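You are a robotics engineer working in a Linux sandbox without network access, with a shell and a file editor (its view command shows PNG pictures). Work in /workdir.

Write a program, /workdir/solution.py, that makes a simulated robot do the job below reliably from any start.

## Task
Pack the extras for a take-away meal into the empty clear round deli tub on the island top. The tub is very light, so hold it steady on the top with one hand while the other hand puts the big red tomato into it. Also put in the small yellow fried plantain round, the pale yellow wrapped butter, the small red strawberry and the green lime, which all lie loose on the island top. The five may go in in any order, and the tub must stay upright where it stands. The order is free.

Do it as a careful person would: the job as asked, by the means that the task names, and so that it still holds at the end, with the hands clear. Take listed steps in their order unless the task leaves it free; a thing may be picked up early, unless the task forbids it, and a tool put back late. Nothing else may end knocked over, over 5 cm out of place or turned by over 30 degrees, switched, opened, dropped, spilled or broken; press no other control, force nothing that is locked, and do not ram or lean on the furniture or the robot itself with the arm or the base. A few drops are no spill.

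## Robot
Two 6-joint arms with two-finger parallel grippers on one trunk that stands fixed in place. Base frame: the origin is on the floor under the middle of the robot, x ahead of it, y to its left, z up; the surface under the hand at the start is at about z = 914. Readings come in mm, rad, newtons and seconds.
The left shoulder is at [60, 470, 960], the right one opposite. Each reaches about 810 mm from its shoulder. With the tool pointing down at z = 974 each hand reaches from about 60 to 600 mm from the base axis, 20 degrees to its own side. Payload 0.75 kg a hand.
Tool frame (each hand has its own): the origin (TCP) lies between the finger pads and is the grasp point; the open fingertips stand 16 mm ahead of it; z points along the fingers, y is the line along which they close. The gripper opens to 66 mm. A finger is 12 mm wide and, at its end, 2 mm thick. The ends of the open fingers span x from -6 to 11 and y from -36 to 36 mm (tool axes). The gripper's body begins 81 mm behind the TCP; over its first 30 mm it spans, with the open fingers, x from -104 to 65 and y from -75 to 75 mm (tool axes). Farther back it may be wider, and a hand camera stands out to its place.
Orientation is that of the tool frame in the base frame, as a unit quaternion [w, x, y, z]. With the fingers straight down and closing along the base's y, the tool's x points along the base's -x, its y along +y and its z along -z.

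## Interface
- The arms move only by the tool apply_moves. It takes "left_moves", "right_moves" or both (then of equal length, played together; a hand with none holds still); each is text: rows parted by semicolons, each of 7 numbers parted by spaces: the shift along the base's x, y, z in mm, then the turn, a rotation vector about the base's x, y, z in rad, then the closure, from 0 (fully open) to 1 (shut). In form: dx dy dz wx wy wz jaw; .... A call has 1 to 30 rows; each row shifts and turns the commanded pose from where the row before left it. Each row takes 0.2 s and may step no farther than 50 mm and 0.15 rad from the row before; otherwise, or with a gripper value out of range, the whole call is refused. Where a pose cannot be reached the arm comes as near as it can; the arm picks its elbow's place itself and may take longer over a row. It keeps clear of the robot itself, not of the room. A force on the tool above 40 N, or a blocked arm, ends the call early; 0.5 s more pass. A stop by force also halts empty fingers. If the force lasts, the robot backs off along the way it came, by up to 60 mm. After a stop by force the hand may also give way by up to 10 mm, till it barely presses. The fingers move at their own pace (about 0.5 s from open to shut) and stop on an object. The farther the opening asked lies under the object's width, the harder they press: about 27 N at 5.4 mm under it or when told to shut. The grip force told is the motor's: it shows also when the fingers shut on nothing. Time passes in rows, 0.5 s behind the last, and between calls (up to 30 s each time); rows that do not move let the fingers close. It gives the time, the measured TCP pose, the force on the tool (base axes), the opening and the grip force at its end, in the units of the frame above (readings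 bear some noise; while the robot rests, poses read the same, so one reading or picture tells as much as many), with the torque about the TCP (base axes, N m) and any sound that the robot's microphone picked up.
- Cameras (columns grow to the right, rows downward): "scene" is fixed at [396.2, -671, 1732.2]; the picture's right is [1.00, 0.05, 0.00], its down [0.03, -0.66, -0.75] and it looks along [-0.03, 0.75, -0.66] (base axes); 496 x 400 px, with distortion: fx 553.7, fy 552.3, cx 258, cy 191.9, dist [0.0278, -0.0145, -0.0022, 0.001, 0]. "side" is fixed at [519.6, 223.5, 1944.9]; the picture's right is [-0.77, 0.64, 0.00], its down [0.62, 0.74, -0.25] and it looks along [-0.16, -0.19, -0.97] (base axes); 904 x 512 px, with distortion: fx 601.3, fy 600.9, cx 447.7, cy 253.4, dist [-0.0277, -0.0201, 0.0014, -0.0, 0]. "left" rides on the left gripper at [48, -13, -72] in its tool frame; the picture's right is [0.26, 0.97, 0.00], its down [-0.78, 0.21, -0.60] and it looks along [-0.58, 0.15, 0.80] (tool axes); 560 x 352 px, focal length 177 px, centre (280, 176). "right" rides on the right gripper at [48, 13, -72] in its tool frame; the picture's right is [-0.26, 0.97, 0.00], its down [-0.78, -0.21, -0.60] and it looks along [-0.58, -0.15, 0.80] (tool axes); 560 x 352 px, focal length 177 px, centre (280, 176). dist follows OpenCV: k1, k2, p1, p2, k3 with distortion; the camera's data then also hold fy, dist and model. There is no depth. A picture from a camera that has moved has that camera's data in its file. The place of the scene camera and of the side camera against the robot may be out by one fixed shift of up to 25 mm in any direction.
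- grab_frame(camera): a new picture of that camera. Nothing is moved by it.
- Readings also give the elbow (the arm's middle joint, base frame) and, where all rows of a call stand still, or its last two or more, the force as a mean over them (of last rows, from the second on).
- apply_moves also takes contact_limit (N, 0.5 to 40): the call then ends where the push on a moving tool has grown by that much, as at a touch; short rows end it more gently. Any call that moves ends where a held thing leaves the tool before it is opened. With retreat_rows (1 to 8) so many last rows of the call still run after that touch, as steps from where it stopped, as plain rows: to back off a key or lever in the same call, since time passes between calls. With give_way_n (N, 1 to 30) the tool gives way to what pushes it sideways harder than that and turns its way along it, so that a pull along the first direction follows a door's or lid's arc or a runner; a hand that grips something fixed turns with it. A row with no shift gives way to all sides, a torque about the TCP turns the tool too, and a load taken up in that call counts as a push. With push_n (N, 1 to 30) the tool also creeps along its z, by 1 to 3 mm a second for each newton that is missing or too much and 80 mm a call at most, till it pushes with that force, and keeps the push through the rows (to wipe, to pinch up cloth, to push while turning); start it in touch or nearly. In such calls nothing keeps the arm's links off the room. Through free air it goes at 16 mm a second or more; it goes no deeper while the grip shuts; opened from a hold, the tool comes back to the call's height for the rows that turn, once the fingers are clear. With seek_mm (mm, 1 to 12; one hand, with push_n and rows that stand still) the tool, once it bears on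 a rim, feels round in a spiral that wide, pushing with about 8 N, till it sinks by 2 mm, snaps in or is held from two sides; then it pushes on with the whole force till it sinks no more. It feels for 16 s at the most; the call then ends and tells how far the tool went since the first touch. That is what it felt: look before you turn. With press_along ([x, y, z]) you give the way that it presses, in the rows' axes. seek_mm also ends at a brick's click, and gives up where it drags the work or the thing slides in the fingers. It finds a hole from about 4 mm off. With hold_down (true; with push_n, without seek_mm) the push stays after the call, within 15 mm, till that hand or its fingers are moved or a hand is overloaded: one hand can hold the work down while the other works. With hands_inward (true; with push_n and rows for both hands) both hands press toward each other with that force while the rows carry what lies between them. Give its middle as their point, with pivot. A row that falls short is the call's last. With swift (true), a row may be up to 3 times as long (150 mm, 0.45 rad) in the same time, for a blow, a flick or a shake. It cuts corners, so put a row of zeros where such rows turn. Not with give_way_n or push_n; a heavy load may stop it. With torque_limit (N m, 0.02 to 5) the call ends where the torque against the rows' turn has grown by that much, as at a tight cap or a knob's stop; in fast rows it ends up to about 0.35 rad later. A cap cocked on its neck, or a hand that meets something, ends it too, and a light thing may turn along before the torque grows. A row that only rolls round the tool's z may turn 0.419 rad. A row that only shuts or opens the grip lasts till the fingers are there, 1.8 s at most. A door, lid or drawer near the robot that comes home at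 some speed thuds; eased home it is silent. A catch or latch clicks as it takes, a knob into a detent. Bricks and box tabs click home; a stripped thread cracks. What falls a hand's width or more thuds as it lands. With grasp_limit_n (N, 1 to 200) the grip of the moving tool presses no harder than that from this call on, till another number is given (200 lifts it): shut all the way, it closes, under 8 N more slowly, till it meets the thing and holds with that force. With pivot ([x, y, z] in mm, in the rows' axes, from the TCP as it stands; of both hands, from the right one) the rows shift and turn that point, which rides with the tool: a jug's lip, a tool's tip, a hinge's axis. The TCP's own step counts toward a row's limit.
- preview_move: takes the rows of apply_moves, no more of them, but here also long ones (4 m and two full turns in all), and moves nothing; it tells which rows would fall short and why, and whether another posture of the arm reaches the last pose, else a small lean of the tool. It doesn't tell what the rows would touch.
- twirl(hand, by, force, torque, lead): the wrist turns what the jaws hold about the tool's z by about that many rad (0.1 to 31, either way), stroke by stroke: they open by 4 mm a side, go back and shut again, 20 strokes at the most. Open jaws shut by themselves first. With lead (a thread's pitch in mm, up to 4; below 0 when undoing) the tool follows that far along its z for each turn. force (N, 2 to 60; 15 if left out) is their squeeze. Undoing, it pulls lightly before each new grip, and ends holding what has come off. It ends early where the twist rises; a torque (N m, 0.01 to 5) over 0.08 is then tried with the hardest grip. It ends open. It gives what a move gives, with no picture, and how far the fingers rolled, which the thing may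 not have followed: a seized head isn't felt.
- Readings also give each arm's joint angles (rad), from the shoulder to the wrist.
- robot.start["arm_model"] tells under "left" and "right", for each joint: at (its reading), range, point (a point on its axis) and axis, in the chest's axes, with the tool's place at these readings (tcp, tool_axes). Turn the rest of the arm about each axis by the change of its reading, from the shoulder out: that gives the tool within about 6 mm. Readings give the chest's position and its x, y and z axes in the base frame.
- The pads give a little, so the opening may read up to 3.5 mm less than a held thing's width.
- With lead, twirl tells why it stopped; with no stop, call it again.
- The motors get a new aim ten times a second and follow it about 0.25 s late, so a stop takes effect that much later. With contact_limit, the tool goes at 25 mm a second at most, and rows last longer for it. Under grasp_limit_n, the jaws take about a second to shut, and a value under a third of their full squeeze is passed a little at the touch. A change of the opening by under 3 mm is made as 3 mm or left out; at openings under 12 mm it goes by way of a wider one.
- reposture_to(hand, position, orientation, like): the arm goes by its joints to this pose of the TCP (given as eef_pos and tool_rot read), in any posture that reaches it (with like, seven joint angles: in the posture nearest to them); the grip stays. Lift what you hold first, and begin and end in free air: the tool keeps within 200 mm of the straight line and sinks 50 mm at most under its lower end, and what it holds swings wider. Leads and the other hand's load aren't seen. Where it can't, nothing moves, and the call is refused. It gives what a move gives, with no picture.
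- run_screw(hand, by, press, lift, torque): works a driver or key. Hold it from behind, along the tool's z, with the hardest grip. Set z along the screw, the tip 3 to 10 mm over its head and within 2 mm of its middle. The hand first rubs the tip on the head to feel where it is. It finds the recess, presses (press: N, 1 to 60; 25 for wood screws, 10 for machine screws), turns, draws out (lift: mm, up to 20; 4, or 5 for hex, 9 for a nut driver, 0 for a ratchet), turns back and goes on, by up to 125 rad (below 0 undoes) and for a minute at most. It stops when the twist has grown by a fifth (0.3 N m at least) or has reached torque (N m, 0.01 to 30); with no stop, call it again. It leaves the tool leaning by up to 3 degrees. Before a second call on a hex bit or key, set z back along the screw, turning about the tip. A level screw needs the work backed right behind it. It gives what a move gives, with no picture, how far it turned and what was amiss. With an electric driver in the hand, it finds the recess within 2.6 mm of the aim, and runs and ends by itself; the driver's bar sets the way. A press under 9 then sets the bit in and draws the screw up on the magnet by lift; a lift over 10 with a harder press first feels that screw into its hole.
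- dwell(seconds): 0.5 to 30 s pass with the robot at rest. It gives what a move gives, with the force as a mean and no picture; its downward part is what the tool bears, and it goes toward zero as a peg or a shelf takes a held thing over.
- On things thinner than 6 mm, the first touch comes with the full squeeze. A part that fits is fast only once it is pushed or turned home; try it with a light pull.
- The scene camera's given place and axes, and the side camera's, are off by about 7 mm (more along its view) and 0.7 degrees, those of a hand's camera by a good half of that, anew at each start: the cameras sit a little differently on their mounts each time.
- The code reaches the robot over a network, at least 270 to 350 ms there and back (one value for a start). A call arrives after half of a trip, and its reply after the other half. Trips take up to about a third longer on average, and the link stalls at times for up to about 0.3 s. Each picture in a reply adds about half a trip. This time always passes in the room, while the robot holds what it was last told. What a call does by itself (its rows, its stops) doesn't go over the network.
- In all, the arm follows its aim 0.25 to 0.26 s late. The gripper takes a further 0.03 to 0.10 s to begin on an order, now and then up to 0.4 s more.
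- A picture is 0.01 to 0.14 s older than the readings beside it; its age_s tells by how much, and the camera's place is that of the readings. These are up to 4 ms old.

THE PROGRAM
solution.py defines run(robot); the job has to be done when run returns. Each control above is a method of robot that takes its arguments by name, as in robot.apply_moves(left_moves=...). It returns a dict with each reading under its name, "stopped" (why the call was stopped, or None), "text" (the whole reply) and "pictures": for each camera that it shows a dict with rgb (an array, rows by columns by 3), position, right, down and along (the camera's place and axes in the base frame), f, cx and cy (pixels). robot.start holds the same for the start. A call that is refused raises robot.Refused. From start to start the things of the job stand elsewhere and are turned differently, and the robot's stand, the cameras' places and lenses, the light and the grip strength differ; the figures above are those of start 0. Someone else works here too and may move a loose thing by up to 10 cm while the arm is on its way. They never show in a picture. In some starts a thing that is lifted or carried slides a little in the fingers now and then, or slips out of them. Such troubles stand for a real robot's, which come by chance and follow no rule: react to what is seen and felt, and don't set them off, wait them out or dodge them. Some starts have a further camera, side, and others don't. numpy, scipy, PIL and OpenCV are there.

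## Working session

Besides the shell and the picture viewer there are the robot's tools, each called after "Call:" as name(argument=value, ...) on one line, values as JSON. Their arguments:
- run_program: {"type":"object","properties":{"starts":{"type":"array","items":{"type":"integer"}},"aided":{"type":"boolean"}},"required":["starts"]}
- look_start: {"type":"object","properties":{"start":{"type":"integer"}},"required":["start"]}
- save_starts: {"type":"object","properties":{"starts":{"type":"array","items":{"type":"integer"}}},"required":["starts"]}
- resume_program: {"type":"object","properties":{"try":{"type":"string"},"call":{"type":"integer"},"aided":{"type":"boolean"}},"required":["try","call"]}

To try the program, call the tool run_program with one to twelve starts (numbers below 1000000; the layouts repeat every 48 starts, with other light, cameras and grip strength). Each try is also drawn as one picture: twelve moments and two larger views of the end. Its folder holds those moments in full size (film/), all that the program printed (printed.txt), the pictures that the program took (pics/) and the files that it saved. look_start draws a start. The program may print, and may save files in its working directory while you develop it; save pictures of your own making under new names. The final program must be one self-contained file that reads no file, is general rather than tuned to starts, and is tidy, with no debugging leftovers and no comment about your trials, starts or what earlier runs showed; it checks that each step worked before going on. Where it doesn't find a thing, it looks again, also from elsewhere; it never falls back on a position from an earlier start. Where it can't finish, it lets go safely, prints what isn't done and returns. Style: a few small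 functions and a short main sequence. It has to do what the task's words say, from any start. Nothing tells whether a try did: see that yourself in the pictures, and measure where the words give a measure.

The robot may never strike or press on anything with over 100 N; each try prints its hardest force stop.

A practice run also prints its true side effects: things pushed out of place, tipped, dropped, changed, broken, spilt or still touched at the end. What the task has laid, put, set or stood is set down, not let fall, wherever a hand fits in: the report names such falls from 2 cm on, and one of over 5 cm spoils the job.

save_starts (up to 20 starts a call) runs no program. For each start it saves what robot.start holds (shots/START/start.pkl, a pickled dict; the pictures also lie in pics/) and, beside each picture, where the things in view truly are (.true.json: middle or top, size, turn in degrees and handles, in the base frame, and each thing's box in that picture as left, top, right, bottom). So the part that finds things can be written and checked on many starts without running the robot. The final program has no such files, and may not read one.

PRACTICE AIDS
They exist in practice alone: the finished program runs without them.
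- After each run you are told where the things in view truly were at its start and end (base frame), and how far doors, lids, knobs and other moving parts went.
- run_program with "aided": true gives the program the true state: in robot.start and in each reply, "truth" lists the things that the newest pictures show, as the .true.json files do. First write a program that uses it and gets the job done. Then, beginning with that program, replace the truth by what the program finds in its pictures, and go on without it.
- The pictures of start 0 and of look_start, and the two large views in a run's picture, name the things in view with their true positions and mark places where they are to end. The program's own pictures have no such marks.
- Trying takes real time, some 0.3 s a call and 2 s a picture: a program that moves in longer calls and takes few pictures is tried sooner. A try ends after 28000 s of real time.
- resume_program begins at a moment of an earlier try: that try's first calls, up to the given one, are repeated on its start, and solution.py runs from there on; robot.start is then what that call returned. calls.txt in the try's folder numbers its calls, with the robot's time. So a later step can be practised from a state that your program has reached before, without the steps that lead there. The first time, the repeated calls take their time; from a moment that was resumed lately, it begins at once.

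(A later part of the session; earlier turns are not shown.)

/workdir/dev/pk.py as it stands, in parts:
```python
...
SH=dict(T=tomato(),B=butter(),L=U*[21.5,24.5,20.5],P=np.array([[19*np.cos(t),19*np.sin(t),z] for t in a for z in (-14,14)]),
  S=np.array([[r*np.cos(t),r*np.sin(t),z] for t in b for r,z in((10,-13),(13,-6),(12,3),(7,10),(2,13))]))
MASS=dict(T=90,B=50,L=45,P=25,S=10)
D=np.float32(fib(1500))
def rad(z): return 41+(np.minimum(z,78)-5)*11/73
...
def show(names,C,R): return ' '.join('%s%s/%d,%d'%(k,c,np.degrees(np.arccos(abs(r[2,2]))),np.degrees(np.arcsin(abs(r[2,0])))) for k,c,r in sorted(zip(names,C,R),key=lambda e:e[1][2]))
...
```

```bash
cd /workdir/dev; cat > pk2.py <<'EOF'
exec(open('pk.py').read().split("if __name__")[0])
# small DEM with friction
INERT=dict(T=300,B=380,L=200,P=150,S=70)
def dem(names,C,R,mu,steps=450,mem=None):
    n=len(names); V=np.zeros((n,6)); m=np.array([MASS[k]/40 for k in names]); I=m*np.array([INERT[k] for k in names]); g=0.012; K=0.12
    mem={} if mem is None else mem
    for it in range(steps):
        P=[SH[k]@r.T for k,r in zip(names,R)]
        S=[np.float32(p)@D.T for p in P]; hi=[s.max(0)+D@c for s,c in zip(S,C)]; lo=[s.min(0)+D@c for s,c in zip(S,C)]
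        F=np.zeros((n,6)); F[:,2]=-g*m; con=[]
        for i in range(n):
            W=P[i]+C[i]; r=np.hypot(W[:,0],W[:,1])+1e-9
            d=np.where(W[:,2]<78,r-rad(W[:,2]),r-52-(W[:,2]-78)*1.0)
            if d.max()>0:
                sec=np.int32((np.arctan2(W[:,1],W[:,0])+np.pi)/(np.pi/4))
                for s in set(sec[d>0]):
                    k=np.where(sec==s,d,-1).argmax(); nn=np.r_[-W[k,:2]/r[k],.15 if W[k,2]<78 else 1.]; ln=np.linalg.norm(nn)
                    con.append(((i,'w',s),i,-1,W[k],nn/ln,d[k]/ln))
            d=5-W[:,2]
            if d.max()>0:
                w=np.maximum(d,0); con.append(((i,'f'),i,-1,w@W/w.sum(),np.array([0,0,1.]),d.max()))
            for j in range(i):
                o=hi[j]-lo[i]; k=o.argmin()
                if o[k]>0:
                    wi=np.exp(-(S[i][:,k]-S[i][:,k].min())/.7); wj=np.exp((S[j][:,k]-S[j][:,k].max())/.7)
                    pi=wi@P[i]/wi.sum()+C[i]; pj=wj@P[j]/wj.sum()+C[j]
                    p=pj if names[i]=='P' else pi if names[j]=='P' else (pi+pj)/2
                    con.append(((i,j),i,j,p,np.float64(D[k]),o[k]))
        new={}
        for key,i,j,p,nn,d in con:
            v=V[i,:3]+cr(V[i,3:],p-C[i]); me=m[i]
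            if j>=0: v=v-V[j,:3]-cr(V[j,3:],p-C[j]); me=min(me,m[j])
            me=max(min(me,1),.4); vn=v@nn; fn=max(K*me*d-0.25*me*vn,0); vt=v-vn*nn
            s=mem.get(key,0)+vt; s=s-(s@nn)*nn; ft=-0.3*K*me*s-0.06*me*vt; l=np.linalg.norm(ft)
            if l>mu*fn: ft*=mu*fn/l; s=-ft/(0.3*K*me)
            new[key]=s; f=fn*nn+ft
            F[i,:3]+=f; F[i,3:]+=cr(p-C[i],f)
            if j>=0: F[j,:3]-=f; F[j,3:]-=cr(p-C[j],f)
        mem=new
        V=0.995*V+np.c_[F[:,:3]/m[:,None],F[:,3:]/I[:,None]]; V[:,3:]*=0.99
        for i in range(n): C[i]=C[i]+V[i,:3]; R[i]=Rt.from_rotvec(V[i,3:]).as_matrix()@R[i]
        if it>80 and np.abs(V*[1,1,1,20,20,20]).max()<0.006: break
    return mem
def cr(a,b): return np.array([a[1]*b[2]-a[2]*b[1],a[2]*b[0]-a[0]*b[2],a[0]*b[1]-a[1]*b[0]])
UPD=D[:,2]>0.02
def rest(k,r,xy,names,C,R):
    P=SH[k]@r.T; W=P[:,:2]+xy; rr=np.hypot(*W.T)
    z=(np.interp(rr,[41,52,60],[5,78,86])-P[:,2]).max(); lo=(P@D.T).min(0)+D[:,:2]@xy
    for kk,c,q in zip(names,C,R):
        hi=HI[kk]
        if (hi[~UPD&(D[:,2]>-.02)]-lo[~UPD&(D[:,2]>-.02)]).min()>0: z=max(z,((hi-lo)[UPD]/D[UPD,2]).min())
    return z
LOW=dict(S=32,P=36,L=42,T=64,B=55)
def trial(order,rng,mu,ttilt=0,noise=2.0):
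    global HI
    names,C,R=[],[],[]; mem={}
    for k in order:
        HI={kk:(SH[kk]@q.T@D.T).max(0)+D@c for kk,c,q in zip(names,C,R)}
        best=None
        for a in rng.uniform(0,1)+np.arange(24)*np.pi/12:
            u=np.array([np.cos(a),np.sin(a)]); r=Rt.from_rotvec([0,0,a+np.pi/2]).as_matrix()
            if k=='T': r=r@Rt.from_rotvec([np.radians(ttilt),0,0]).as_matrix()
            ext=((SH[k]@r.T)[:,:2]@u).max()
            for rr in np.array([40,43,46,49,52])-ext:
                z=rest(k,r,u*rr,names,C,R); c=max(z,LOW[k]-12)-0.5*rr+rng.normal()*1.0
                if best is None or c<best[0]: best=(c,u*rr,r)
        xy=best[1]+rng.normal(size=2)*noise; r=Rt.from_rotvec(rng.normal(size=3)*.15).as_matrix()@best[2]
        z=max(rest(k,r,xy,names,C,R)+4,LOW[k])
        names.append(k); C.append(np.r_[xy,z]); R.append(r); mem=dem(names,C,R,mu,mem=mem)
    return max(c[2] for c in C),show(names,C,R)
if __name__=='__main__':
    mu=float(sys.argv[1]); N=int(sys.argv[2])
    for spec in sys.argv[3:]:
        order,t=spec[:5],int(spec[5:] or 0); rng=np.random.default_rng(0); t0=time.time()
        out=sorted(trial(order,rng,mu,t) for _ in range(N))
        print(spec,'mu',mu,np.array([o[0] for o in out]),'%.0fs'%(time.time()-t0)); print('     ',out[1][1]); print('     ',out[N//2][1],flush=True)
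EOF
export OMP_NUM_THREADS=1; timeout 560 python3 pk2.py 0.6 12 STBPL PSLTB PSLTB70 PSLBT PSLBT70 PSTLB > /tmp/o1 & timeout 560 python3 pk2.py 0.6 12 PSTBL PSTBL70 SBTPL PSBTL STPLB STLBP > /tmp/o2; wait; cat /tmp/o1 /tmp/o2
```

```text
PSTBL mu 0.6 [81. 85. 86. 86. 86. 86. 86. 87. 87. 88. 88. 90.] 10s
      P[-22.   3.  19.]/0,0 S[  2. -29.  20.]/14,3 T[18. -5. 47.]/17,12 B[-27.  -0.  80.]/11,8 L[17. 25. 85.]/19,17
      S[-17. -19.  18.]/0,0 P[14. 15. 23.]/13,4 T[ -0. -20.  52.]/4,4 B[15. 25. 85.]/11,4 L[-30.   0.  86.]/22,22
PSTBL70 mu 0.6 [77. 79. 80. 81. 81. 82. 83. 83. 85. 86. 87. 88.] 9s
      S[ 10. -23.  18.]/0,0 P[-23.  -3.  19.]/1,0 T[18. 10. 36.]/86,11 B[-22.  -9.  65.]/4,4 L[ 25. -13.  79.]/32,24
      S[  6. -25.  18.]/0,0 P[-21.   7.  19.]/0,0 T[20.  3. 40.]/79,62 B[-24.  -6.  68.]/7,1 L[13. 26. 83.]/10,9<string>:48: RuntimeWarning: invalid value encountered in arccos
Traceback (most recent call last):
  File "/workdir/dev/pk2.py", line 75, in <module>
    out=sorted(trial(order,rng,mu,t) for _ in range(N))
  File "/workdir/dev/pk2.py", line 75, in <genexpr>
    out=sorted(trial(order,rng,mu,t) for _ in range(N))
               ~~~~~^^^^^^^^^^^^^^^^
  File "/workdir/dev/pk2.py", line 70, in trial
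    return max(c[2] for c in C),show(names,C,R)
                                ~~~~^^^^^^^^^^^
  File "<string>", line 48, in show
  File "<string>", line 48, in <genexpr>
ValueError: cannot convert float NaN to integer
<string>:48: RuntimeWarning: invalid value encountered in arccos
Traceback (most recent call last):
  File "/workdir/dev/pk2.py", line 75, in <module>
    out=sorted(trial(order,rng,mu,t) for _ in range(N))
  File "/workdir/dev/pk2.py", line 75, in <genexpr>
    out=sorted(trial(order,rng,mu,t) for _ in range(N))
               ~~~~~^^^^^^^^^^^^^^^^
  File "/workdir/dev/pk2.py", line 70, in trial
    return max(c[2] for c in C),show(names,C,R)
                                ~~~~^^^^^^^^^^^
  File "<string>", line 48, in show
  File "<string>", line 48, in <genexpr>
ValueError: cannot convert float NaN to integer
```

```bash
cd /workdir/dev; wc -l *.py; cat build.sh; cat core.py
```

```text
     6 a.py
    22 b.py
     7 c.py
     7 common.py
   359 core.py
    28 d1.py
    12 d2.py
    39 d3.py
     8 d4.py
    13 d5.py
   120 debug.py
   889 final.py
   112 find.py
   235 job.py
    30 kin.py
    19 lg.py
    11 m.py
    27 p1.py
    12 p2.py
    58 pk.py
    76 pk2.py
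   183 plan.py
    12 q1.py
    11 q2.py
    28 q3.py
    12 q4.py
     8 q5.py
    19 s1.py
    21 t1.py
    20 t10.py
    20 t11.py
    13 t12.py
    10 t13.py
    12 t2.py
    20 t3.py
    14 t4.py
    21 t5.py
    20 t6.py
    22 t7.py
    24 t8.py
    15 t9.py
     8 v.py
    80 vis.py
  2683 total
#!/bin/sh
cd /workdir/dev
cat core.py find.py plan.py job.py > final.py
if [ "$1" = final ]; then cp final.py ../solution.py; else cat final.py debug.py $1 > ../solution.py; fi
python3 -m py_compile ../solution.py && wc -l final.py; rm -rf ../__pycache__
import cv2
import numpy as np
from scipy.optimize import least_squares
from scipy.spatial.transform import Rotation

TOP = 914.0                                   # height of the island top
MAP_X, MAP_Y, MAP_ROWS, MAP_COLS = 150, -650, 700, 1300   # the map: 1 mm a cell, rows along x
UP = np.array([0.0, 0.0, 1.0])
REACH, WRIST = 592, 200                       # shoulder to wrist at the most, wrist to TCP
FLOOR, RIM = TOP + 4, TOP + 78                # the tub
FOOT_RADIUS, RIM_RADIUS = 44, 55
GRIP_FORCE = 5
ON_TOP = np.array([15, 15, 1, 0.1, 0.1, 3])   # doubt in the place (mm) and turn (rad) of a food
IN_TUB = np.array([12, 12, 12, 0.4, 0.4, 0.4])
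HOPELESS = 30                                 # a plan that costs more is not tried


class Setback(Exception):
    """A step did not work."""


# ---------------------------------------------------------------- geometry

def turn(vector):
    return Rotation.from_rotvec(vector).as_matrix()


def turn_of(matrix):
    return Rotation.from_matrix(matrix).as_rotvec()


def pose(place, axes):
    result = np.zeros(np.shape(axes)[:-2] + (4, 4))
    result[..., :3, :3], result[..., :3, 3], result[..., 3, 3] = axes, place, 1
    return result


def raised(frame, height):
    return pose(frame[..., :3, 3] + np.multiply.outer(height, UP), frame[..., :3, :3])


def placed(frame, points):
    return points @ np.swapaxes(frame[..., :3, :3], -1, -2) + frame[..., None, :3, 3]


def tool_axes(angles):
    """Fingers down, yawed by the third angle and leaned toward x and y by the first two."""
    angles = np.asarray(angles, float)
    return turn(angles[..., [1, 0, 2]] * [1, -1, 0]) @ turn(angles * UP) * [-1, 1, -1]


def tool_angles(axes):
    lean = axes[:2, 2] / np.sinc(np.arccos(np.clip(-axes[2, 2], -1, 1)) / np.pi)
    side = turn([-lean[1], lean[0], 0]) @ axes[:, 1]
    return np.r_[lean, np.arctan2(-side[0], side[1])]


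def circle(count):
    angles = 2 * np.pi * np.arange(count) / count
    return np.c_[np.cos(angles), np.sin(angles)]


def search(cost, low, high):
    """The values between these bounds with the least cost, and that cost."""
    random, low, high = np.random.default_rng(0), np.array(low, float), np.array(high, float)
    tries = random.uniform(low, high, (8, 300, len(low)))
    costs = np.concatenate([cost(batch) for batch in tries])
    best, least = np.vstack(tries)[costs.argsort()[:24]], np.sort(costs)[:24]
    for spread in np.geomspace(0.08, 0.004, 24):
        tries = np.clip(best + spread * (high - low) * random.normal(size=(10, *best.shape)), low, high)
        costs = np.vstack([cost(np.vstack(tries)).reshape(10, -1), least])
        best, least = np.concatenate([tries, best[None]])[costs.argmin(0), np.arange(24)], costs.min(0)
    return best[least.argmin()], least.min()


# ---------------------------------------------------------------- pictures

def blurred(image, mask, sigma):
    return cv2.GaussianBlur(image * mask, (0, 0), sigma) / (cv2.GaussianBlur(mask, (0, 0), sigma) + 1e-4)


class View:
    """A picture, its camera's pose and what each pixel shows."""

    def __init__(self, picture):
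        self.lens = np.array([[picture["f"], 0, picture["cx"] - 0.5],
                              [0, picture.get("fy", picture["f"]), picture["cy"] - 0.5], [0, 0, 1]])
        self.rgb = cv2.undistort(np.ascontiguousarray(picture["rgb"]), self.lens,
                                 np.array(picture.get("dist", [0] * 5), float))
        axes = turn(turn_of(np.c_[picture["right"], picture["down"], picture["along"]]))
        self.pose = pose(picture["position"], axes)
        soft = cv2.GaussianBlur(self.rgb.astype(np.float32), (0, 0), 0.9)
        level = soft.mean(2)
        low, high = np.percentile(level[level > 0.5 * np.percentile(level, 95)], [30, 80])
        white = np.median(soft[(level >= low) & (level <= high)], 0)
        self.light, self.a, self.b = cv2.split(cv2.cvtColor(np.minimum(0.75 * soft / white, 1), cv2.COLOR_RGB2LAB))
        self.chroma = np.hypot(self.a, self.b)
        self.hue = np.degrees(np.arctan2(self.b, self.a))
        self.dark = cv2.morphologyEx(np.uint8((self.light < 42) & (self.chroma < 14)), cv2.MORPH_OPEN, np.ones((5, 5)))
        coloured = cv2.morphologyEx(np.uint8((self.chroma > 13) | (self.b - self.a > 7)), cv2.MORPH_OPEN, np.ones((3, 3)))
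        self.stone = 1 - cv2.dilate(self.dark | coloured, np.ones((7, 7)))
        self.grey = np.log(self.rgb.astype(np.float32).mean(2) + 8)

    def pixels(self, points):
        seen = (points - self.pose[:3, 3]) @ self.pose[:3, :3] @ self.lens.T
        return seen[..., :2] / np.maximum(seen[..., 2:], 1e-3)

    def rays(self, pixels):
        rays = np.c_[pixels, np.ones(len(pixels))] @ np.linalg.inv(self.lens).T @ self.pose[:3, :3].T
        return rays / np.linalg.norm(rays, axis=1)[:, None]

    def ground(self, pixels, height=TOP):
        rays = self.rays(pixels)
        return self.pose[:3, 3] + rays * (height - self.pose[2, 3]) / rays[:, 2:]

    def flat(self, step=1):
        """The picture laid onto the top as map cells, and a weight for each cell."""
        x, y = np.ogrid[MAP_X:MAP_X + MAP_ROWS:step, MAP_Y:MAP_Y + MAP_COLS:step]
        eye, axes = self.pose[:3, 3], self.pose[:3, :3]
        warp = self.lens @ axes.T @ np.c_[[0, step, 0], [step, 0, 0], [MAP_X, MAP_Y, TOP] - eye]
        grey, stone = (cv2.warpPerspective(image, warp, (y.size, x.size), flags=cv2.INTER_LINEAR | cv2.WARP_INVERSE_MAP)
                       for image in (self.grey, self.stone))
        depth = (x - eye[0]) * axes[0, 2] + (y - eye[1]) * axes[1, 2] + (TOP - eye[2]) * axes[2, 2]
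        grain = depth ** 2 / self.lens[0, 0] / (eye[2] - TOP)
        usable = (depth > 10) & (grain < 5) & (np.hypot(x - eye[0], y - eye[1]) < 3 * (eye[2] - TOP))
        return grey, np.float32(stone * usable / np.maximum(grain, 1.5) ** 2)


def match_patches(image, mask, reference, known, half, reach, stride):
    """Cells of the image and where their patches lie in the reference."""
    size = 2 * half + 1
    enough = (cv2.blur(mask, (size, size)) > 0.8) & (cv2.blur(known, (size, size)) > 0.5)
    padded = np.pad(reference, reach)
    pairs = []
    for i, j in np.argwhere(enough[half:-half:stride, half:-half:stride]) * stride:
        fit = cv2.matchTemplate(padded[i:i + size + 2 * reach, j:j + size + 2 * reach],
                                image[i:i + size, j:j + size], cv2.TM_CCORR_NORMED)
        _, best, _, (u, v) = cv2.minMaxLoc(fit)
        if best > 0.55 and 0 < u < 2 * reach and 0 < v < 2 * reach:
            before, after = fit[[v - 1, v], [u, u - 1]], fit[[v + 1, v], [u, u + 1]]
            peak = np.array([v, u]) + (after - before) / (2 * (2 * best - after - before) + 1e-9)
            pairs.append([[i, j], [i, j] + peak - reach])
    return np.reshape(pairs, (-1, 2, 2)) + half


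def nudged(frame, change):
    return pose(frame[:3, 3] + change[:3], turn(change[3:] / 200) @ frame[:3, :3])


class TopMap:
    """The veins of the stone top, by which any picture of it can be placed."""

    def __init__(self):
        self.total = np.zeros((MAP_ROWS, MAP_COLS), np.float32)
        self.weight = np.zeros((MAP_ROWS, MAP_COLS), np.float32)
        self.bare = np.zeros((MAP_ROWS, MAP_COLS), np.uint8)

    def add(self, view):
        grey, weight = view.flat()
        mask = np.float32(weight > 0)
        weight = weight * cv2.blur(mask, (15, 15)) ** 4
        self.total += weight * (grey - blurred(grey, mask, 25))
        self.weight += weight
        self.known = np.float32(self.weight > 0)
        self.grey = self.total / (self.weight + 1e-9)
        self.veins = (blurred(self.grey, self.known, 1.2) - blurred(self.grey, self.known, 6)) * self.known

    def place(self, view, doubt=90):
        """Correct the view's pose; gives its matched pixels and their places, or None."""
        guess = view.pose
        for step, half, reach, stride, slack in ((2, 12, doubt // 2, 8, 5.0), (1, 18, 10, 16, 1.5), (1, 16, 4, 14, 1.0)):
            grey, weight = view.flat(step)
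            mask = np.float32(weight > 0)
            veins = (blurred(grey, mask, max(1.2 / step, 0.9)) - blurred(grey, mask, 6 / step)) * mask
            reference = cv2.resize(self.veins, None, fx=1 / step, fy=1 / step, interpolation=cv2.INTER_AREA)
            pairs = match_patches(veins, mask, reference, self.known[::step, ::step], half, reach, stride)
            pairs = step * pairs + [MAP_X, MAP_Y]
            agree = cv2.findHomography(pairs[:, 0], pairs[:, 1], cv2.RANSAC, slack)[1] if len(pairs) > 11 else None
            if agree is None or agree.sum() < (12 if step > 1 else 30):
                view.pose = guess
                return None
            seen, places = np.insert(pairs[agree.ravel() > 0], 2, TOP, axis=2).transpose(1, 0, 2)
            pixels, before = view.pixels(seen), view.pose

            def misfit(change):
                view.pose = nudged(before, change)
                return np.r_[(view.ground(pixels) - places)[:, :2].ravel(), change / 40]

            misfit(least_squares(misfit, np.zeros(6), loss="soft_l1", f_scale=0.5).x)
        for i, j in np.int32(places[:, :2] - [MAP_X, MAP_Y]):
            self.bare[i - 15:i + 15, j - 15:j + 15] = 1
        return pixels, places


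def adjust(scene, views, matches, read_places):
    """Fit the scene camera's pose so that the hand views agree with it and with the arms' readings."""
    pairs = [(pixels[::1 + len(pixels) // 120], scene.pixels(places[::1 + len(pixels) // 120]))
             for pixels, places in matches]
    cameras = [scene, *views]
    before = [camera.pose for camera in cameras]

    def misfit(changes):
        for camera, frame, change in zip(cameras, before, changes.reshape(-1, 6)):
            camera.pose = nudged(frame, change)
        return np.concatenate([(view.pixels(scene.ground(other)) - own).ravel()
                               for view, (own, other) in zip(views, pairs)]
                              + [(view.pose[:3, 3] - place) / 8 for view, place in zip(views, read_places)]
                              + [changes[:3] / 40])

    misfit(least_squares(misfit, np.zeros(6 * len(cameras)), loss="soft_l1").x)


# ---------------------------------------------------------------- arms

class Arm:
    """One arm: its kinematics, the lag of its soft joints and where its hand truly is."""

    JOINTS = [0, 1, 3, 4, 5, 6]
    SAG = np.array([0, 13, 44, 0, -90, 0]) * 1e-6          # rad for each mm of lever
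    FRICTION = np.array([3, 3, 6, 3, 6, 3.5]) * 1e-3       # rad
    LOAD_FRICTION = np.array([0, 25, 15, 0, 0, 0]) * 1e-6  # rad for each mm of lever

    def __init__(self, robot, side):
        self.robot, self.side = robot, side
        model, chest = robot.start["arm_model"][side], np.array(robot.start["chest position"])
        self.home, self.limits, self.points, self.axes = (
            np.array(model[key])[self.JOINTS] for key in ("at", "range", "point", "axis"))
        self.points = self.points + chest
        self.shoulder = self.points[1]
        self.home_pose = pose(model["tcp"] + chest, turn(turn_of(np.transpose(model["tool_axes"]))))
        self.slack = np.zeros(6)
        self.jaw = 0.0
        self.error = np.eye(4)
        self.outward = np.sign(self.shoulder[1])
        self.load = self.grip = None   # the food in the hand, and its frame in tool axes
        self.note(robot.start)
        first = View(robot.start["pictures"][side])
        self.mount = np.linalg.inv(self.read) @ first.pose
        self.brightest = first.rgb.max(2)
        self.fit_mount(first)

    def note(self, reply):
        axes = Rotation.from_quat(np.roll(reply[self.side + "_tool_rot"], -1)).as_matrix()
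        self.read = pose(reply[self.side + "_eef_pos"], axes)
        self.joints = self.solve(self.read, np.array(reply[self.side + "_joint angles"])[self.JOINTS])
        self.width = reply[self.side + "_gripper_width"]
        self.stopped = reply["stopped"]
        self.reply = reply

    @property
    def pose(self):
        return pose(self.read[:3, 3] + self.error[:3, 3], self.read[:3, :3] @ self.error[:3, :3])

    def forward(self, joints):
        frame, axes, points = np.eye(4), [], []
        for spin, axis, point in zip(turn(self.axes * (joints - self.home)[:, None]), self.axes, self.points):
            axes.append(frame[:3, :3] @ axis)
            points.append(frame[:3, :3] @ point + frame[:3, 3])
            frame = frame @ pose(point - spin @ point, spin)
        frame = frame @ self.home_pose
        return frame, np.vstack([np.cross(axes, frame[:3, 3] - points).T, 200 * np.transpose(axes)])

    def solve(self, target, joints):
        for _ in range(40):
            frame, jacobian = self.forward(joints)
            miss = np.r_[target[:3, 3] - frame[:3, 3], 200 * turn_of(target[:3, :3] @ frame[:3, :3].T)]
            if np.abs(miss).max() < 0.02:
                break
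            step = np.linalg.solve(jacobian.T @ jacobian + 4 * np.eye(6), jacobian.T @ miss)
            joints = np.clip(joints + step * min(1, 0.3 / np.abs(step).max()), *self.limits.T)
        return joints

    def aim(self, joints, slack):
        """The command that leaves the soft joints at these angles."""
        lever = self.forward(joints)[1][2]
        return self.forward(joints + self.SAG * lever + slack * (self.FRICTION + self.LOAD_FRICTION * np.abs(lever)))[0]

    def strain(self, frames):
        """How far poses lie beyond the arm's reach or its wrist's easy range; 0 within them."""
        wrist = frames[:, :3, 3] - WRIST * frames[:, :3, 2] - self.shoulder
        span = np.linalg.norm(wrist, axis=1)
        side = np.cross(UP, wrist) / np.hypot(*wrist.T[:2])[:, None]
        forearm = (turn(side * np.arccos(np.minimum(span / 606, 1))[:, None]) @ wrist[..., None])[..., 0] / span[:, None]
        hinge = np.cross(forearm, frames[:, :3, 2])
        bend = np.arccos(np.clip((forearm * frames[:, :3, 2]).sum(1), -1, 1))
        twist = np.arctan2((hinge * np.cross(forearm, side)).sum(1), (hinge * side).sum(1))
        roll = np.arctan2((hinge * frames[:, :3, 0]).sum(1), (hinge * frames[:, :3, 1]).sum(1))
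        beyond = np.maximum([0.35 - bend, bend - 2.1, np.abs(twist) - 1.3, np.abs(roll) - 2.8], 0)
        return np.maximum(span - REACH, 0) + np.maximum(220 - span, 0) + 100 * beyond.sum(0)

    def within_reach(self, frame):
        """The pose, leaned away from the shoulder as far as the arm's length asks."""
        out = frame[:3, 3] - self.shoulder
        span, spin = np.linalg.norm(out), np.cross(frame[:3, 2], out)
        allowed = np.arccos(np.clip((span ** 2 + WRIST ** 2 - (REACH + 4) ** 2) / (2 * WRIST * span), -1, 1))
        excess = max(np.arccos(frame[:3, 2] @ out / span) - allowed, 0)
        return pose(frame[:3, 3], turn(excess * spin / np.linalg.norm(spin)) @ frame[:3, :3])

    def path(self, start, end, pace):
        ends = np.array([np.r_[frame[:3, 3], tool_angles(frame[:3, :3])] for frame in (start, end)])
        change = ends[1] - ends[0]
        steps = np.linspace(*ends, 2 + int(max(np.linalg.norm(change[:3]) / pace, np.linalg.norm(change[3:]) / 0.1)))
        return [self.within_reach(frame) for frame in pose(steps[1:, :3], tool_axes(steps[1:, 3:]))]

    def move(self, *targets, pace=30.0, **options):
        """Go straight from pose to pose, by so many mm a row."""
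        joints, rows = self.joints, []
        aim = self.aim(joints, self.slack)
        for start, end in zip((self.pose,) + targets, targets):
            for frame in self.path(start, end, pace):
                reading = pose(frame[:3, 3] - self.error[:3, 3], frame[:3, :3] @ self.error[:3, :3].T)
                before, joints = joints, self.solve(reading, joints)
                self.slack = np.clip(self.slack + (joints - before) / 0.003, -1, 1)
                before, aim = aim, self.aim(joints, self.slack)
                rows.append(np.r_[aim[:3, 3] - before[:3, 3], turn_of(aim[:3, :3] @ before[:3, :3].T)])
        self.send(rows, **options)

    def send(self, rows, **options):
        lines = []
        for row in rows:
            parts = int(max(np.linalg.norm(row[:3]) / 49, np.linalg.norm(row[3:]) / 0.145)) + 1
            lines += [" ".join(f"{value:.5f}" for value in (*row / parts, self.jaw))] * parts
        for first in range(0, len(lines), 30):
            self.note(self.robot.apply_moves(**{self.side + "_moves": ";".join(lines[first:first + 30])}, **options))
            if self.stopped:
                raise Setback(self.stopped)

    def open_to(self, width):
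        self.jaw = float(np.clip(1 - width / 66, 0, 1))
        self.send([np.zeros(6)], grasp_limit_n=GRIP_FORCE)

    def fit_mount(self, view):
        """Place the camera on the hand by the corners of the open fingertips."""
        self.brightest = np.maximum(self.brightest, view.rgb.max(2))
        near = np.sign(self.mount[1, 3])
        tips = np.array([[8, 33.5 * near, 16], [8, -33.5 * near, 16]])
        before, view.pose = view.pose, self.mount
        found = []
        for pixel, way in zip(view.pixels(tips), ([-near, -1], [0.3 * near, -1])):
            corner = np.int32(pixel) - 22
            patch = cv2.resize(self.brightest[corner[1]:corner[1] + 44, corner[0]:corner[0] + 44], None, fx=4, fy=4)
            _, labels, stats, _ = cv2.connectedComponentsWithStats(np.uint8(patch < np.mean(np.percentile(patch, [3, 70]))))
            finger = np.argwhere(labels == 1 + stats[1:, 4].argmax())[:, ::-1]
            found.append(corner + (finger[finger @ way > (finger @ way).max() - 1.5].mean(0) + 0.5) / 4 - 0.5)
        rays = view.rays(np.array(found))
        across = np.eye(3) - rays[:, :, None] * rays[:, None, :]
        self.mount = pose(np.linalg.solve(across.sum(0), np.einsum("nij,nj->i", across, tips)), self.mount[:3, :3])
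        view.pose = before

    def snap(self):
        view = View(self.robot.grab_frame(camera=self.side)["pictures"][self.side])
        if self.width > 65.5:
            self.fit_mount(view)
        view.pose = self.pose @ self.mount
        return view

    def trust(self, view):
        hand = view.pose @ np.linalg.inv(self.mount)
        self.error = pose(hand[:3, 3] - self.read[:3, 3], self.read[:3, :3].T @ hand[:3, :3])
```

```bash
cd /workdir/dev; cat find.py
```

```text
# ---------------------------------------------------------------- finding things

class Food:
    """One of the five, as an ellipsoid of known size and colour."""

    def __init__(self, name, half, hues, chroma, depth):
        self.name, self.half, self.hues, self.chroma = name, np.array(half), hues, chroma
        self.in_hand = np.array([1.5, 0, depth])   # where its middle is held, in tool axes
        self.frame, self.packed, self.setbacks = None, False, 0

    def mask(self, view):
        own = (view.hue > self.hues[0]) & (view.hue < self.hues[1]) & (view.chroma > self.chroma)
        return cv2.morphologyEx(np.uint8(own), cv2.MORPH_OPEN, np.ones((3, 3)))

    def offness(self, frame, view, rays):
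        """How far rays pass from the middle; 1 is on the outline."""
        rays = rays @ frame[:3, :3] / self.half
        eye = (view.pose[:3, 3] - frame[:3, 3]) @ frame[:3, :3] / self.half
        along = np.minimum(rays @ eye, 0)
        return np.sqrt(np.maximum(eye @ eye - along ** 2 / (rays ** 2).sum(-1), 0))

    def agreement(self, frame, views):
        """Near 1 where the views show its colour inside this outline and none around it."""
        total = weight = 0.0
        for view in views:
            pixels = np.argwhere(view.dark[::3, ::3] == 0) * 3
            off, own = self.offness(frame, view, view.rays(pixels[:, ::-1])), self.mask(view)[tuple(pixels.T)]
            inside, around = own[off < 0.75], own[(off > 1.25) & (off < 1.6)]
            if len(inside) > 1 and len(around) > 1:
                share = min(np.sqrt(len(inside) / 20), 1)
                total, weight = total + share * (inside.mean() - around.mean()), weight + share
        return total / (weight + 0.1 * len(views))

    def spot(self, views, around):
        """The likeliest frame on the top, the nearer to this place the better, or None."""
        best, found = 0.35, None
        for view in views:
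            _, _, stats, middles = cv2.connectedComponentsWithStats(self.mask(view))
            for area, middle in zip(stats[1:, 4], middles[1:]):
                place = view.ground(middle[None], TOP + self.half[2])[0]
                sight = place - view.pose[:3, 3]
                depth = sight @ view.pose[:3, 2]
                if depth > 0 and MAP_X < place[0] < MAP_X + MAP_ROWS and abs(place[1]) < -MAP_Y:
                    radius = np.sqrt(area / np.pi * depth ** 3 / np.linalg.norm(sight)) / view.lens[0, 0]
                    if 0.7 < radius / self.half.mean() < 1.35:
                        frame = pose(place, np.eye(3))
                        score = self.agreement(frame, views) - np.linalg.norm(place[:2] - around) / 2000
                        if score > best:
                            best, found = score, frame
        return found

    def outline(self, frame, view):
        """Rays along the edge of its patch of colour, and which of them have bare stone beside them."""
        _, labels = cv2.connectedComponents(self.mask(view))
        pixels = np.argwhere(labels)
        votes = labels[tuple(pixels[self.offness(frame, view, view.rays(pixels[:, ::-1])) < 1].T)]
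        if len(votes) < 12:
            return np.zeros((0, 3)), np.zeros(0, bool)
        patch = np.uint8(labels == np.bincount(votes).argmax())
        edge = cv2.findContours(patch, cv2.RETR_EXTERNAL, cv2.CHAIN_APPROX_NONE)[0][0][::2, 0]
        hiding = (view.dark > 0) | (view.chroma > 13) & (cv2.dilate(patch, np.ones((7, 7))) == 0)
        hiding = cv2.dilate(np.uint8(hiding), np.ones((9, 9)), borderValue=1)
        return view.rays(edge), hiding[edge[:, 1], edge[:, 0]] == 0

    def fit(self, frame, views, doubt):
        """Shift and turn the ellipsoid, by about the doubt in mm and rad, onto its outlines."""
        outlines = [(view, *self.outline(frame, view)) for view in views]

        def moved(change):
            return pose(frame[:3, 3] + change[:3], turn(change[3:]) @ frame[:3, :3])

        def misfit(change):
            parts = [change / doubt]
            for view, rays, free in outlines:
                miss = (self.offness(moved(change), view, rays) - 1) * self.half.mean()
                parts.append(np.arcsinh(np.where(free, miss, np.maximum(miss, 0)) / 1.5) * np.sqrt(8 / (len(miss) + 10)))
            return np.concatenate(parts)

        fits = [least_squares(misfit, np.r_[np.zeros(5), yaw * doubt[5] / 3], x_scale=doubt) for yaw in (-0.8, 0.8)]
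        return moved(min(fits, key=lambda fit: fit.cost).x)


def menu():
    """The five in the order of packing."""
    return [Food("strawberry", (12.5, 12.5, 12.5), (10, 60), 20, 8), Food("tomato", (29, 29, 25), (10, 60), 20, 13),
            Food("butter", (24, 36, 25), (88, 113), 7, 10), Food("plantain", (19.5, 19.5, 15), (60, 93), 12, 9),
            Food("lime", (21.5, 23.5, 20), (113, 145), 18, 8)]


def tub_evidence(view, top):
    """For each map cell, how well a tub standing there explains where the view differs from the map."""
    grey, weight = view.flat()
    mask = np.float32((weight > 0) & (top.known > 0))
    rest = blurred(grey - top.grey, mask, 1.5)
    sure = cv2.erode(mask, np.ones((5, 5))) / (1 + (cv2.GaussianBlur(top.veins ** 2, (0, 0), 2) / 0.04 ** 2))
    slopes = np.dstack(np.gradient(rest)) * sure[..., None]
    eye = view.pose[:3, 3] - [MAP_X, MAP_Y, TOP]
    evidence = np.zeros((MAP_ROWS, MAP_COLS), np.float32)
    for radius, height in ((RIM_RADIUS, RIM - TOP), (FOOT_RADIUS, 0)):
        grow = eye[2] / (eye[2] - height)
        warp = np.array([[grow, 0, eye[1] * (1 - grow)], [0, grow, eye[0] * (1 - grow)]])
        level = cv2.warpAffine(slopes, warp, (MAP_COLS, MAP_ROWS), flags=cv2.INTER_LINEAR | cv2.WARP_INVERSE_MAP)
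        level = np.pad(np.clip(level, -0.012, 0.012), ((60, 60), (60, 60), (0, 0)))
        for arc in circle(80).reshape(10, 8, 2):
            edge = 0
            for way in np.float32(arc):
                i, j = np.int32(np.round(60 + radius * way))
                edge = edge + level[i:i + MAP_ROWS, j:j + MAP_COLS, 0] * way[0] + level[i:i + MAP_ROWS, j:j + MAP_COLS, 1] * way[1]
            evidence += np.maximum(edge, -0.5 * edge) / 0.04
    return evidence - cv2.blur(evidence, (25, 25))
```

```bash
cd /workdir/dev; cat plan.py
```

```text
# ---------------------------------------------------------------- planning

BODY = np.array([[[-30, -75, -98], [30, 75, -68]], [[-30, -30, -240], [30, 30, -98]],
                 [[-104, -30, -131], [-30, 30, -90]], [[30, -35, -88], [65, 35, -62]]])   # boxes in tool axes
FINGER = np.array([[[-9, 0, 1], [11, 9, 16]], [[-16, 0, -18], [16, 17, 1]], [[-27, 0, -68], [28, 25, -18]]])
TIPS = np.array([[x, y, 16] for x in (-4, 7) for y in (-35, 35)])


def edges(box):
    lines = [np.linspace(low, high, 2 + (high - low) // 8) for low, high in box.T]
    points = np.stack(np.meshgrid(*lines), -1).reshape(-1, 3)
    return points[((points == box[0]) | (points == box[1])).sum(1) > 1]


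def hand_points(width):
    """Points along the edges of the hand at this opening, in tool axes."""
    back = np.arange(0, 85, 4)
    fingers = [np.c_[x, side * (width / 2 + y), 16 - back] for side in (-1, 1) for y in (0 * back, 2 + 0.45 * back)
               for x in (np.maximum(-4 - 0.35 * back, -27), 0 * back, np.minimum(7 + 0.34 * back, 28))]
    return np.vstack(fingers + [edges(box) for box in BODY])


def skin(food, frame):
    """Points all over a food that lies at this frame."""
    up = np.linspace(-1, 1, 160)
    around = 2.4 * np.arange(160)
    return placed(frame, np.c_[np.c_[np.cos(around), np.sin(around)] * np.sqrt(1 - up ** 2)[:, None], up] * food.half)


def relief(tub, foods):
    """For each map cell, the height of what stands there."""
    x, y = np.ogrid[MAP_X:MAP_X + MAP_ROWS, MAP_Y:MAP_Y + MAP_COLS]
    heights = np.interp(np.hypot(x - tub[0], y - tub[1]), [FOOT_RADIUS - 1, RIM_RADIUS - 2, RIM_RADIUS + 2, RIM_RADIUS + 2.1],
                        [FLOOR, RIM, RIM, TOP])
    for food in foods:
        form = food.frame[:3, :3] / food.half ** 2 @ food.frame[:3, :3].T
        dx, dy = x - food.frame[0, 3], y - food.frame[1, 3]
        slant = form[2, 0] * dx + form[2, 1] * dy
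        bulge = slant ** 2 - form[2, 2] * (form[0, 0] * dx ** 2 + 2 * form[0, 1] * dx * dy + form[1, 1] * dy ** 2 - 1)
        heights = np.maximum(heights, (bulge > 0) * (food.frame[2, 3] + (np.sqrt(np.abs(bulge)) - slant) / form[2, 2]))
    return np.float32(heights)


def widened(heights, margin):
    return cv2.dilate(heights, cv2.getStructuringElement(cv2.MORPH_ELLIPSE, (2 * margin + 1, 2 * margin + 1)))


def sunk(frames, points, heights):
    """For each pose, how deep the points that ride with it lie under the relief."""
    x, y, z = np.moveaxis(placed(frames, points), -1, 0)
    return (heights[np.int32(x - MAP_X + 0.5).clip(0, MAP_ROWS - 1), np.int32(y - MAP_Y + 0.5).clip(0, MAP_COLS - 1)] - z).max(-1)


def crowding(frames, points, holds, width):
    """How deep the points at these poses, or on their way down to them, reach into the room of the holding hand."""
    finger = FINGER + [0, width / 2, 0] + [[-3], [3]]
    boxes = np.vstack([BODY + [[-14], [14]], finger, finger[:, ::-1] * [1, -1, 1]])
    x, y, z = np.concatenate([placed(np.float32(np.linalg.inv(holds) @ raised(frames, height)), np.float32(points[start::3]))
                              for start, height in enumerate((0, 25, 60))], axis=1).T.copy()
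    inside = [np.minimum(np.minimum(half[0] - np.abs(x - middle[0]), half[1] - np.abs(y - middle[1])), half[2] - np.abs(z - middle[2])).max(0)
              for middle, half in zip(np.float32(boxes.mean(1)), np.float32(np.ptp(boxes, axis=1) / 2))]
    return np.maximum(inside, 0).sum(0)


def awkwardness(arm, frames, rise):
    """The cost of poses from which the hand has to rise so far."""
    yaw = np.abs(np.arctan2(-frames[:, 0, 1], frames[:, 1, 1]))
    return (5 * (arm.strain(frames) + arm.strain(raised(frames, rise))) + 200 * np.maximum(yaw - 2.7, 0)
            + 0.7 * yaw + 12 * (1 + frames[:, 2, 2]))


def near(frame, low, high):
    """Bounds narrowed to about the lean and yaw of a pose, if one is given."""
    if frame is None:
        return low, high
    angles = tool_angles(frame[:3, :3])
    return np.r_[angles - [0.1, 0.1, 0.3], low[3:]], np.r_[angles + [0.1, 0.1, 0.3], high[3:]]


def plan_grasp(arm, food, heights, like=None):
    """A pose with the food just behind the fingertips, and its cost."""
    points, heights = hand_points(66), widened(heights, 7)

    def frames(values):
        axes = tool_axes(values)
        tool = pose(food.frame[:3, 3] - axes @ food.in_hand, axes)
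        return raised(tool, np.maximum(TOP + 5 - placed(tool, TIPS)[..., 2].min(-1), 0))

    def cost(values):
        tool = frames(values)
        width = 2 * np.linalg.norm(tool[:, :3, 1] @ food.frame[:3, :3] * food.half, axis=1)
        return (awkwardness(arm, tool, 15) + 5 * np.maximum(sunk(tool, points, heights), 0)
                + 2 * (width - 2 * food.half[0]) * (food.half[1] > 1.1 * food.half[0]) + 30 * np.abs(tool[:, 2, 1]))

    values, least = search(cost, *near(like, [-0.3, -1, -2.7], [1, 1, 2.7]))
    return frames(values), least


class Lowering:
    """Rates the ways of lowering a held food into the tub; the lower it is let go, the better."""

    LOW, HIGH = [-0.6, -1, -2.7, -1, -1], [1, 1, 2.7, 1, 1]   # leans, yaw and the place in the tub

    def __init__(self, arm, food, grip, tub, heights):
        self.arm, self.food, self.grip, self.tub = arm, food, grip, tub
        self.load, self.hand = skin(food, grip), hand_points(2 * np.linalg.norm(grip[1, :3] * food.half) + 5)
        self.heights, self.wide = heights, widened(heights, 2)

    def frames(self, values):
        """Poses as low as they go, and the gaps that are then left under the food."""
        axes = tool_axes(values[:, :3])
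        place = values[:, 3:5] / np.maximum(np.hypot(*values.T[3:5]), 1)[:, None] * (RIM_RADIUS - 2 - self.food.half[0])
        tool = pose(np.c_[self.tub + place, np.zeros(len(values))] - axes @ self.grip[:3, 3], axes)
        resting = sunk(tool, self.load, self.heights)
        height = np.maximum(resting + 2, sunk(tool, self.hand, self.wide) + 1)
        return raised(tool, height), height - resting

    def cost(self, values, hold=None):
        tool, gap = self.frames(values)
        cost = (tool @ self.grip)[:, 2, 3] - FLOOR + awkwardness(self.arm, tool, 20)
        cost += 8 * np.abs(np.hypot(*values.T[3:5]) - 0.9)
        if hold:
            cost += 5 * crowding(tool, np.vstack([self.hand, self.load]), *hold)
        return cost

    def best(self, hold=None, like=None):
        values, least = search(lambda values: self.cost(values, hold), *near(like, self.LOW, self.HIGH))
        tool, gap = self.frames(values[None])
        return tool[0], least


def pinches(tub, values):
    """Poses that pinch the tub's wall, by bearing, lean along the wall, and side of the camera."""
    bearing, lean, flip = values.T
    outward = np.c_[np.cos(bearing), np.sin(bearing), 0 * bearing]
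    along, up = np.cross(UP, outward), 0.99 * UP + 0.14 * outward
    ahead = np.sin(lean)[:, None] * along - np.cos(lean)[:, None] * up
    closing = np.cross(along, up) * np.where(flip > 0, -1, 1)[:, None] * np.where(lean > 0, -1, 1)[:, None]
    tip = np.r_[tub, RIM] + (RIM_RADIUS - 1.5) * outward - (3 + 7 * np.cos(lean) ** 2)[:, None] * up + 12 * np.sin(lean)[:, None] * along
    return pose(tip - 16 * ahead, np.stack([np.cross(closing, ahead), closing, ahead], -1))


def presses(tub, values):
    """Poses that lay the open fingers on the rim, by bearing and lean."""
    bearing, lean = values.T
    axes = tool_axes(np.c_[lean * np.cos(bearing), lean * np.sin(bearing), bearing])
    touch = np.r_[tub, RIM] - 41 * np.c_[np.cos(bearing), np.sin(bearing), 0 * bearing]
    return pose(touch - axes @ [10, 0, 5], axes)


def plan_hold(holder, lowering):
    """A hold on the tub that leaves the other hand room: its pose and opening, and the cost of both hands."""
    body, heights, plans = np.vstack([edges(box) for box in BODY]), widened(lowering.heights, 6), []
    for poses, width, low, high, extra in ((pinches, 4, [-np.pi, -1.1, -1], [np.pi, 1.1, 0.5], 0), (presses, 66, [-1.6, 1.15], [1.6, 1.35], 25)):
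        def cost(values):
            holds = poses(lowering.tub, values[:, 5:])
            return (lowering.cost(values, (holds, width)) + 5 * np.maximum(sunk(holds, body, heights) + 4, 0)
                    + 5 * holder.strain(holds) + 200 * np.maximum(np.abs(np.arctan2(-holds[:, 0, 1], holds[:, 1, 1])) - 2.7, 0))

        values, least = search(cost, lowering.LOW + low, lowering.HIGH + high)
        plans.append(((poses(lowering.tub, values[None, 5:])[0], width), least + extra))
    print("   hold", [round(plan[1], 1) for plan in plans])  # DEBUG
    return min(plans, key=lambda plan: plan[1])


def plan_handover(arm, partner, heights, bare):
    """A pose that sets the held food down on free top where the other hand reaches it."""
    room = cv2.distanceTransform(np.uint8((bare > 0) & (heights <= TOP)), cv2.DIST_L2, 5)
    points, load, heights = hand_points(66), skin(arm.load, arm.grip), np.maximum(widened(heights, 10), TOP)

    def frames(values):
        tool = pose(np.c_[values[:, :2], 0 * values[:, 0]], turn(values[:, 2:] * UP) @ arm.pose[:3, :3])
        return raised(tool, TOP + 2 - placed(tool, load)[..., 2].min(1))

    def cost(values):
        tool = frames(values)
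        return (awkwardness(arm, tool, 15) + 5 * np.maximum(sunk(tool, points, heights), 0)
                + 0.5 * np.maximum(70 - room[tuple(np.int32(values[:, :2] - [MAP_X, MAP_Y]).T)], 0)
                + 0.15 * np.maximum(np.linalg.norm(values[:, :2] - partner.shoulder[:2], axis=1) - 560, 0))

    return frames(search(cost, [280, -250, -1.5], [600, 250, 1.5])[0][None])[0]
```

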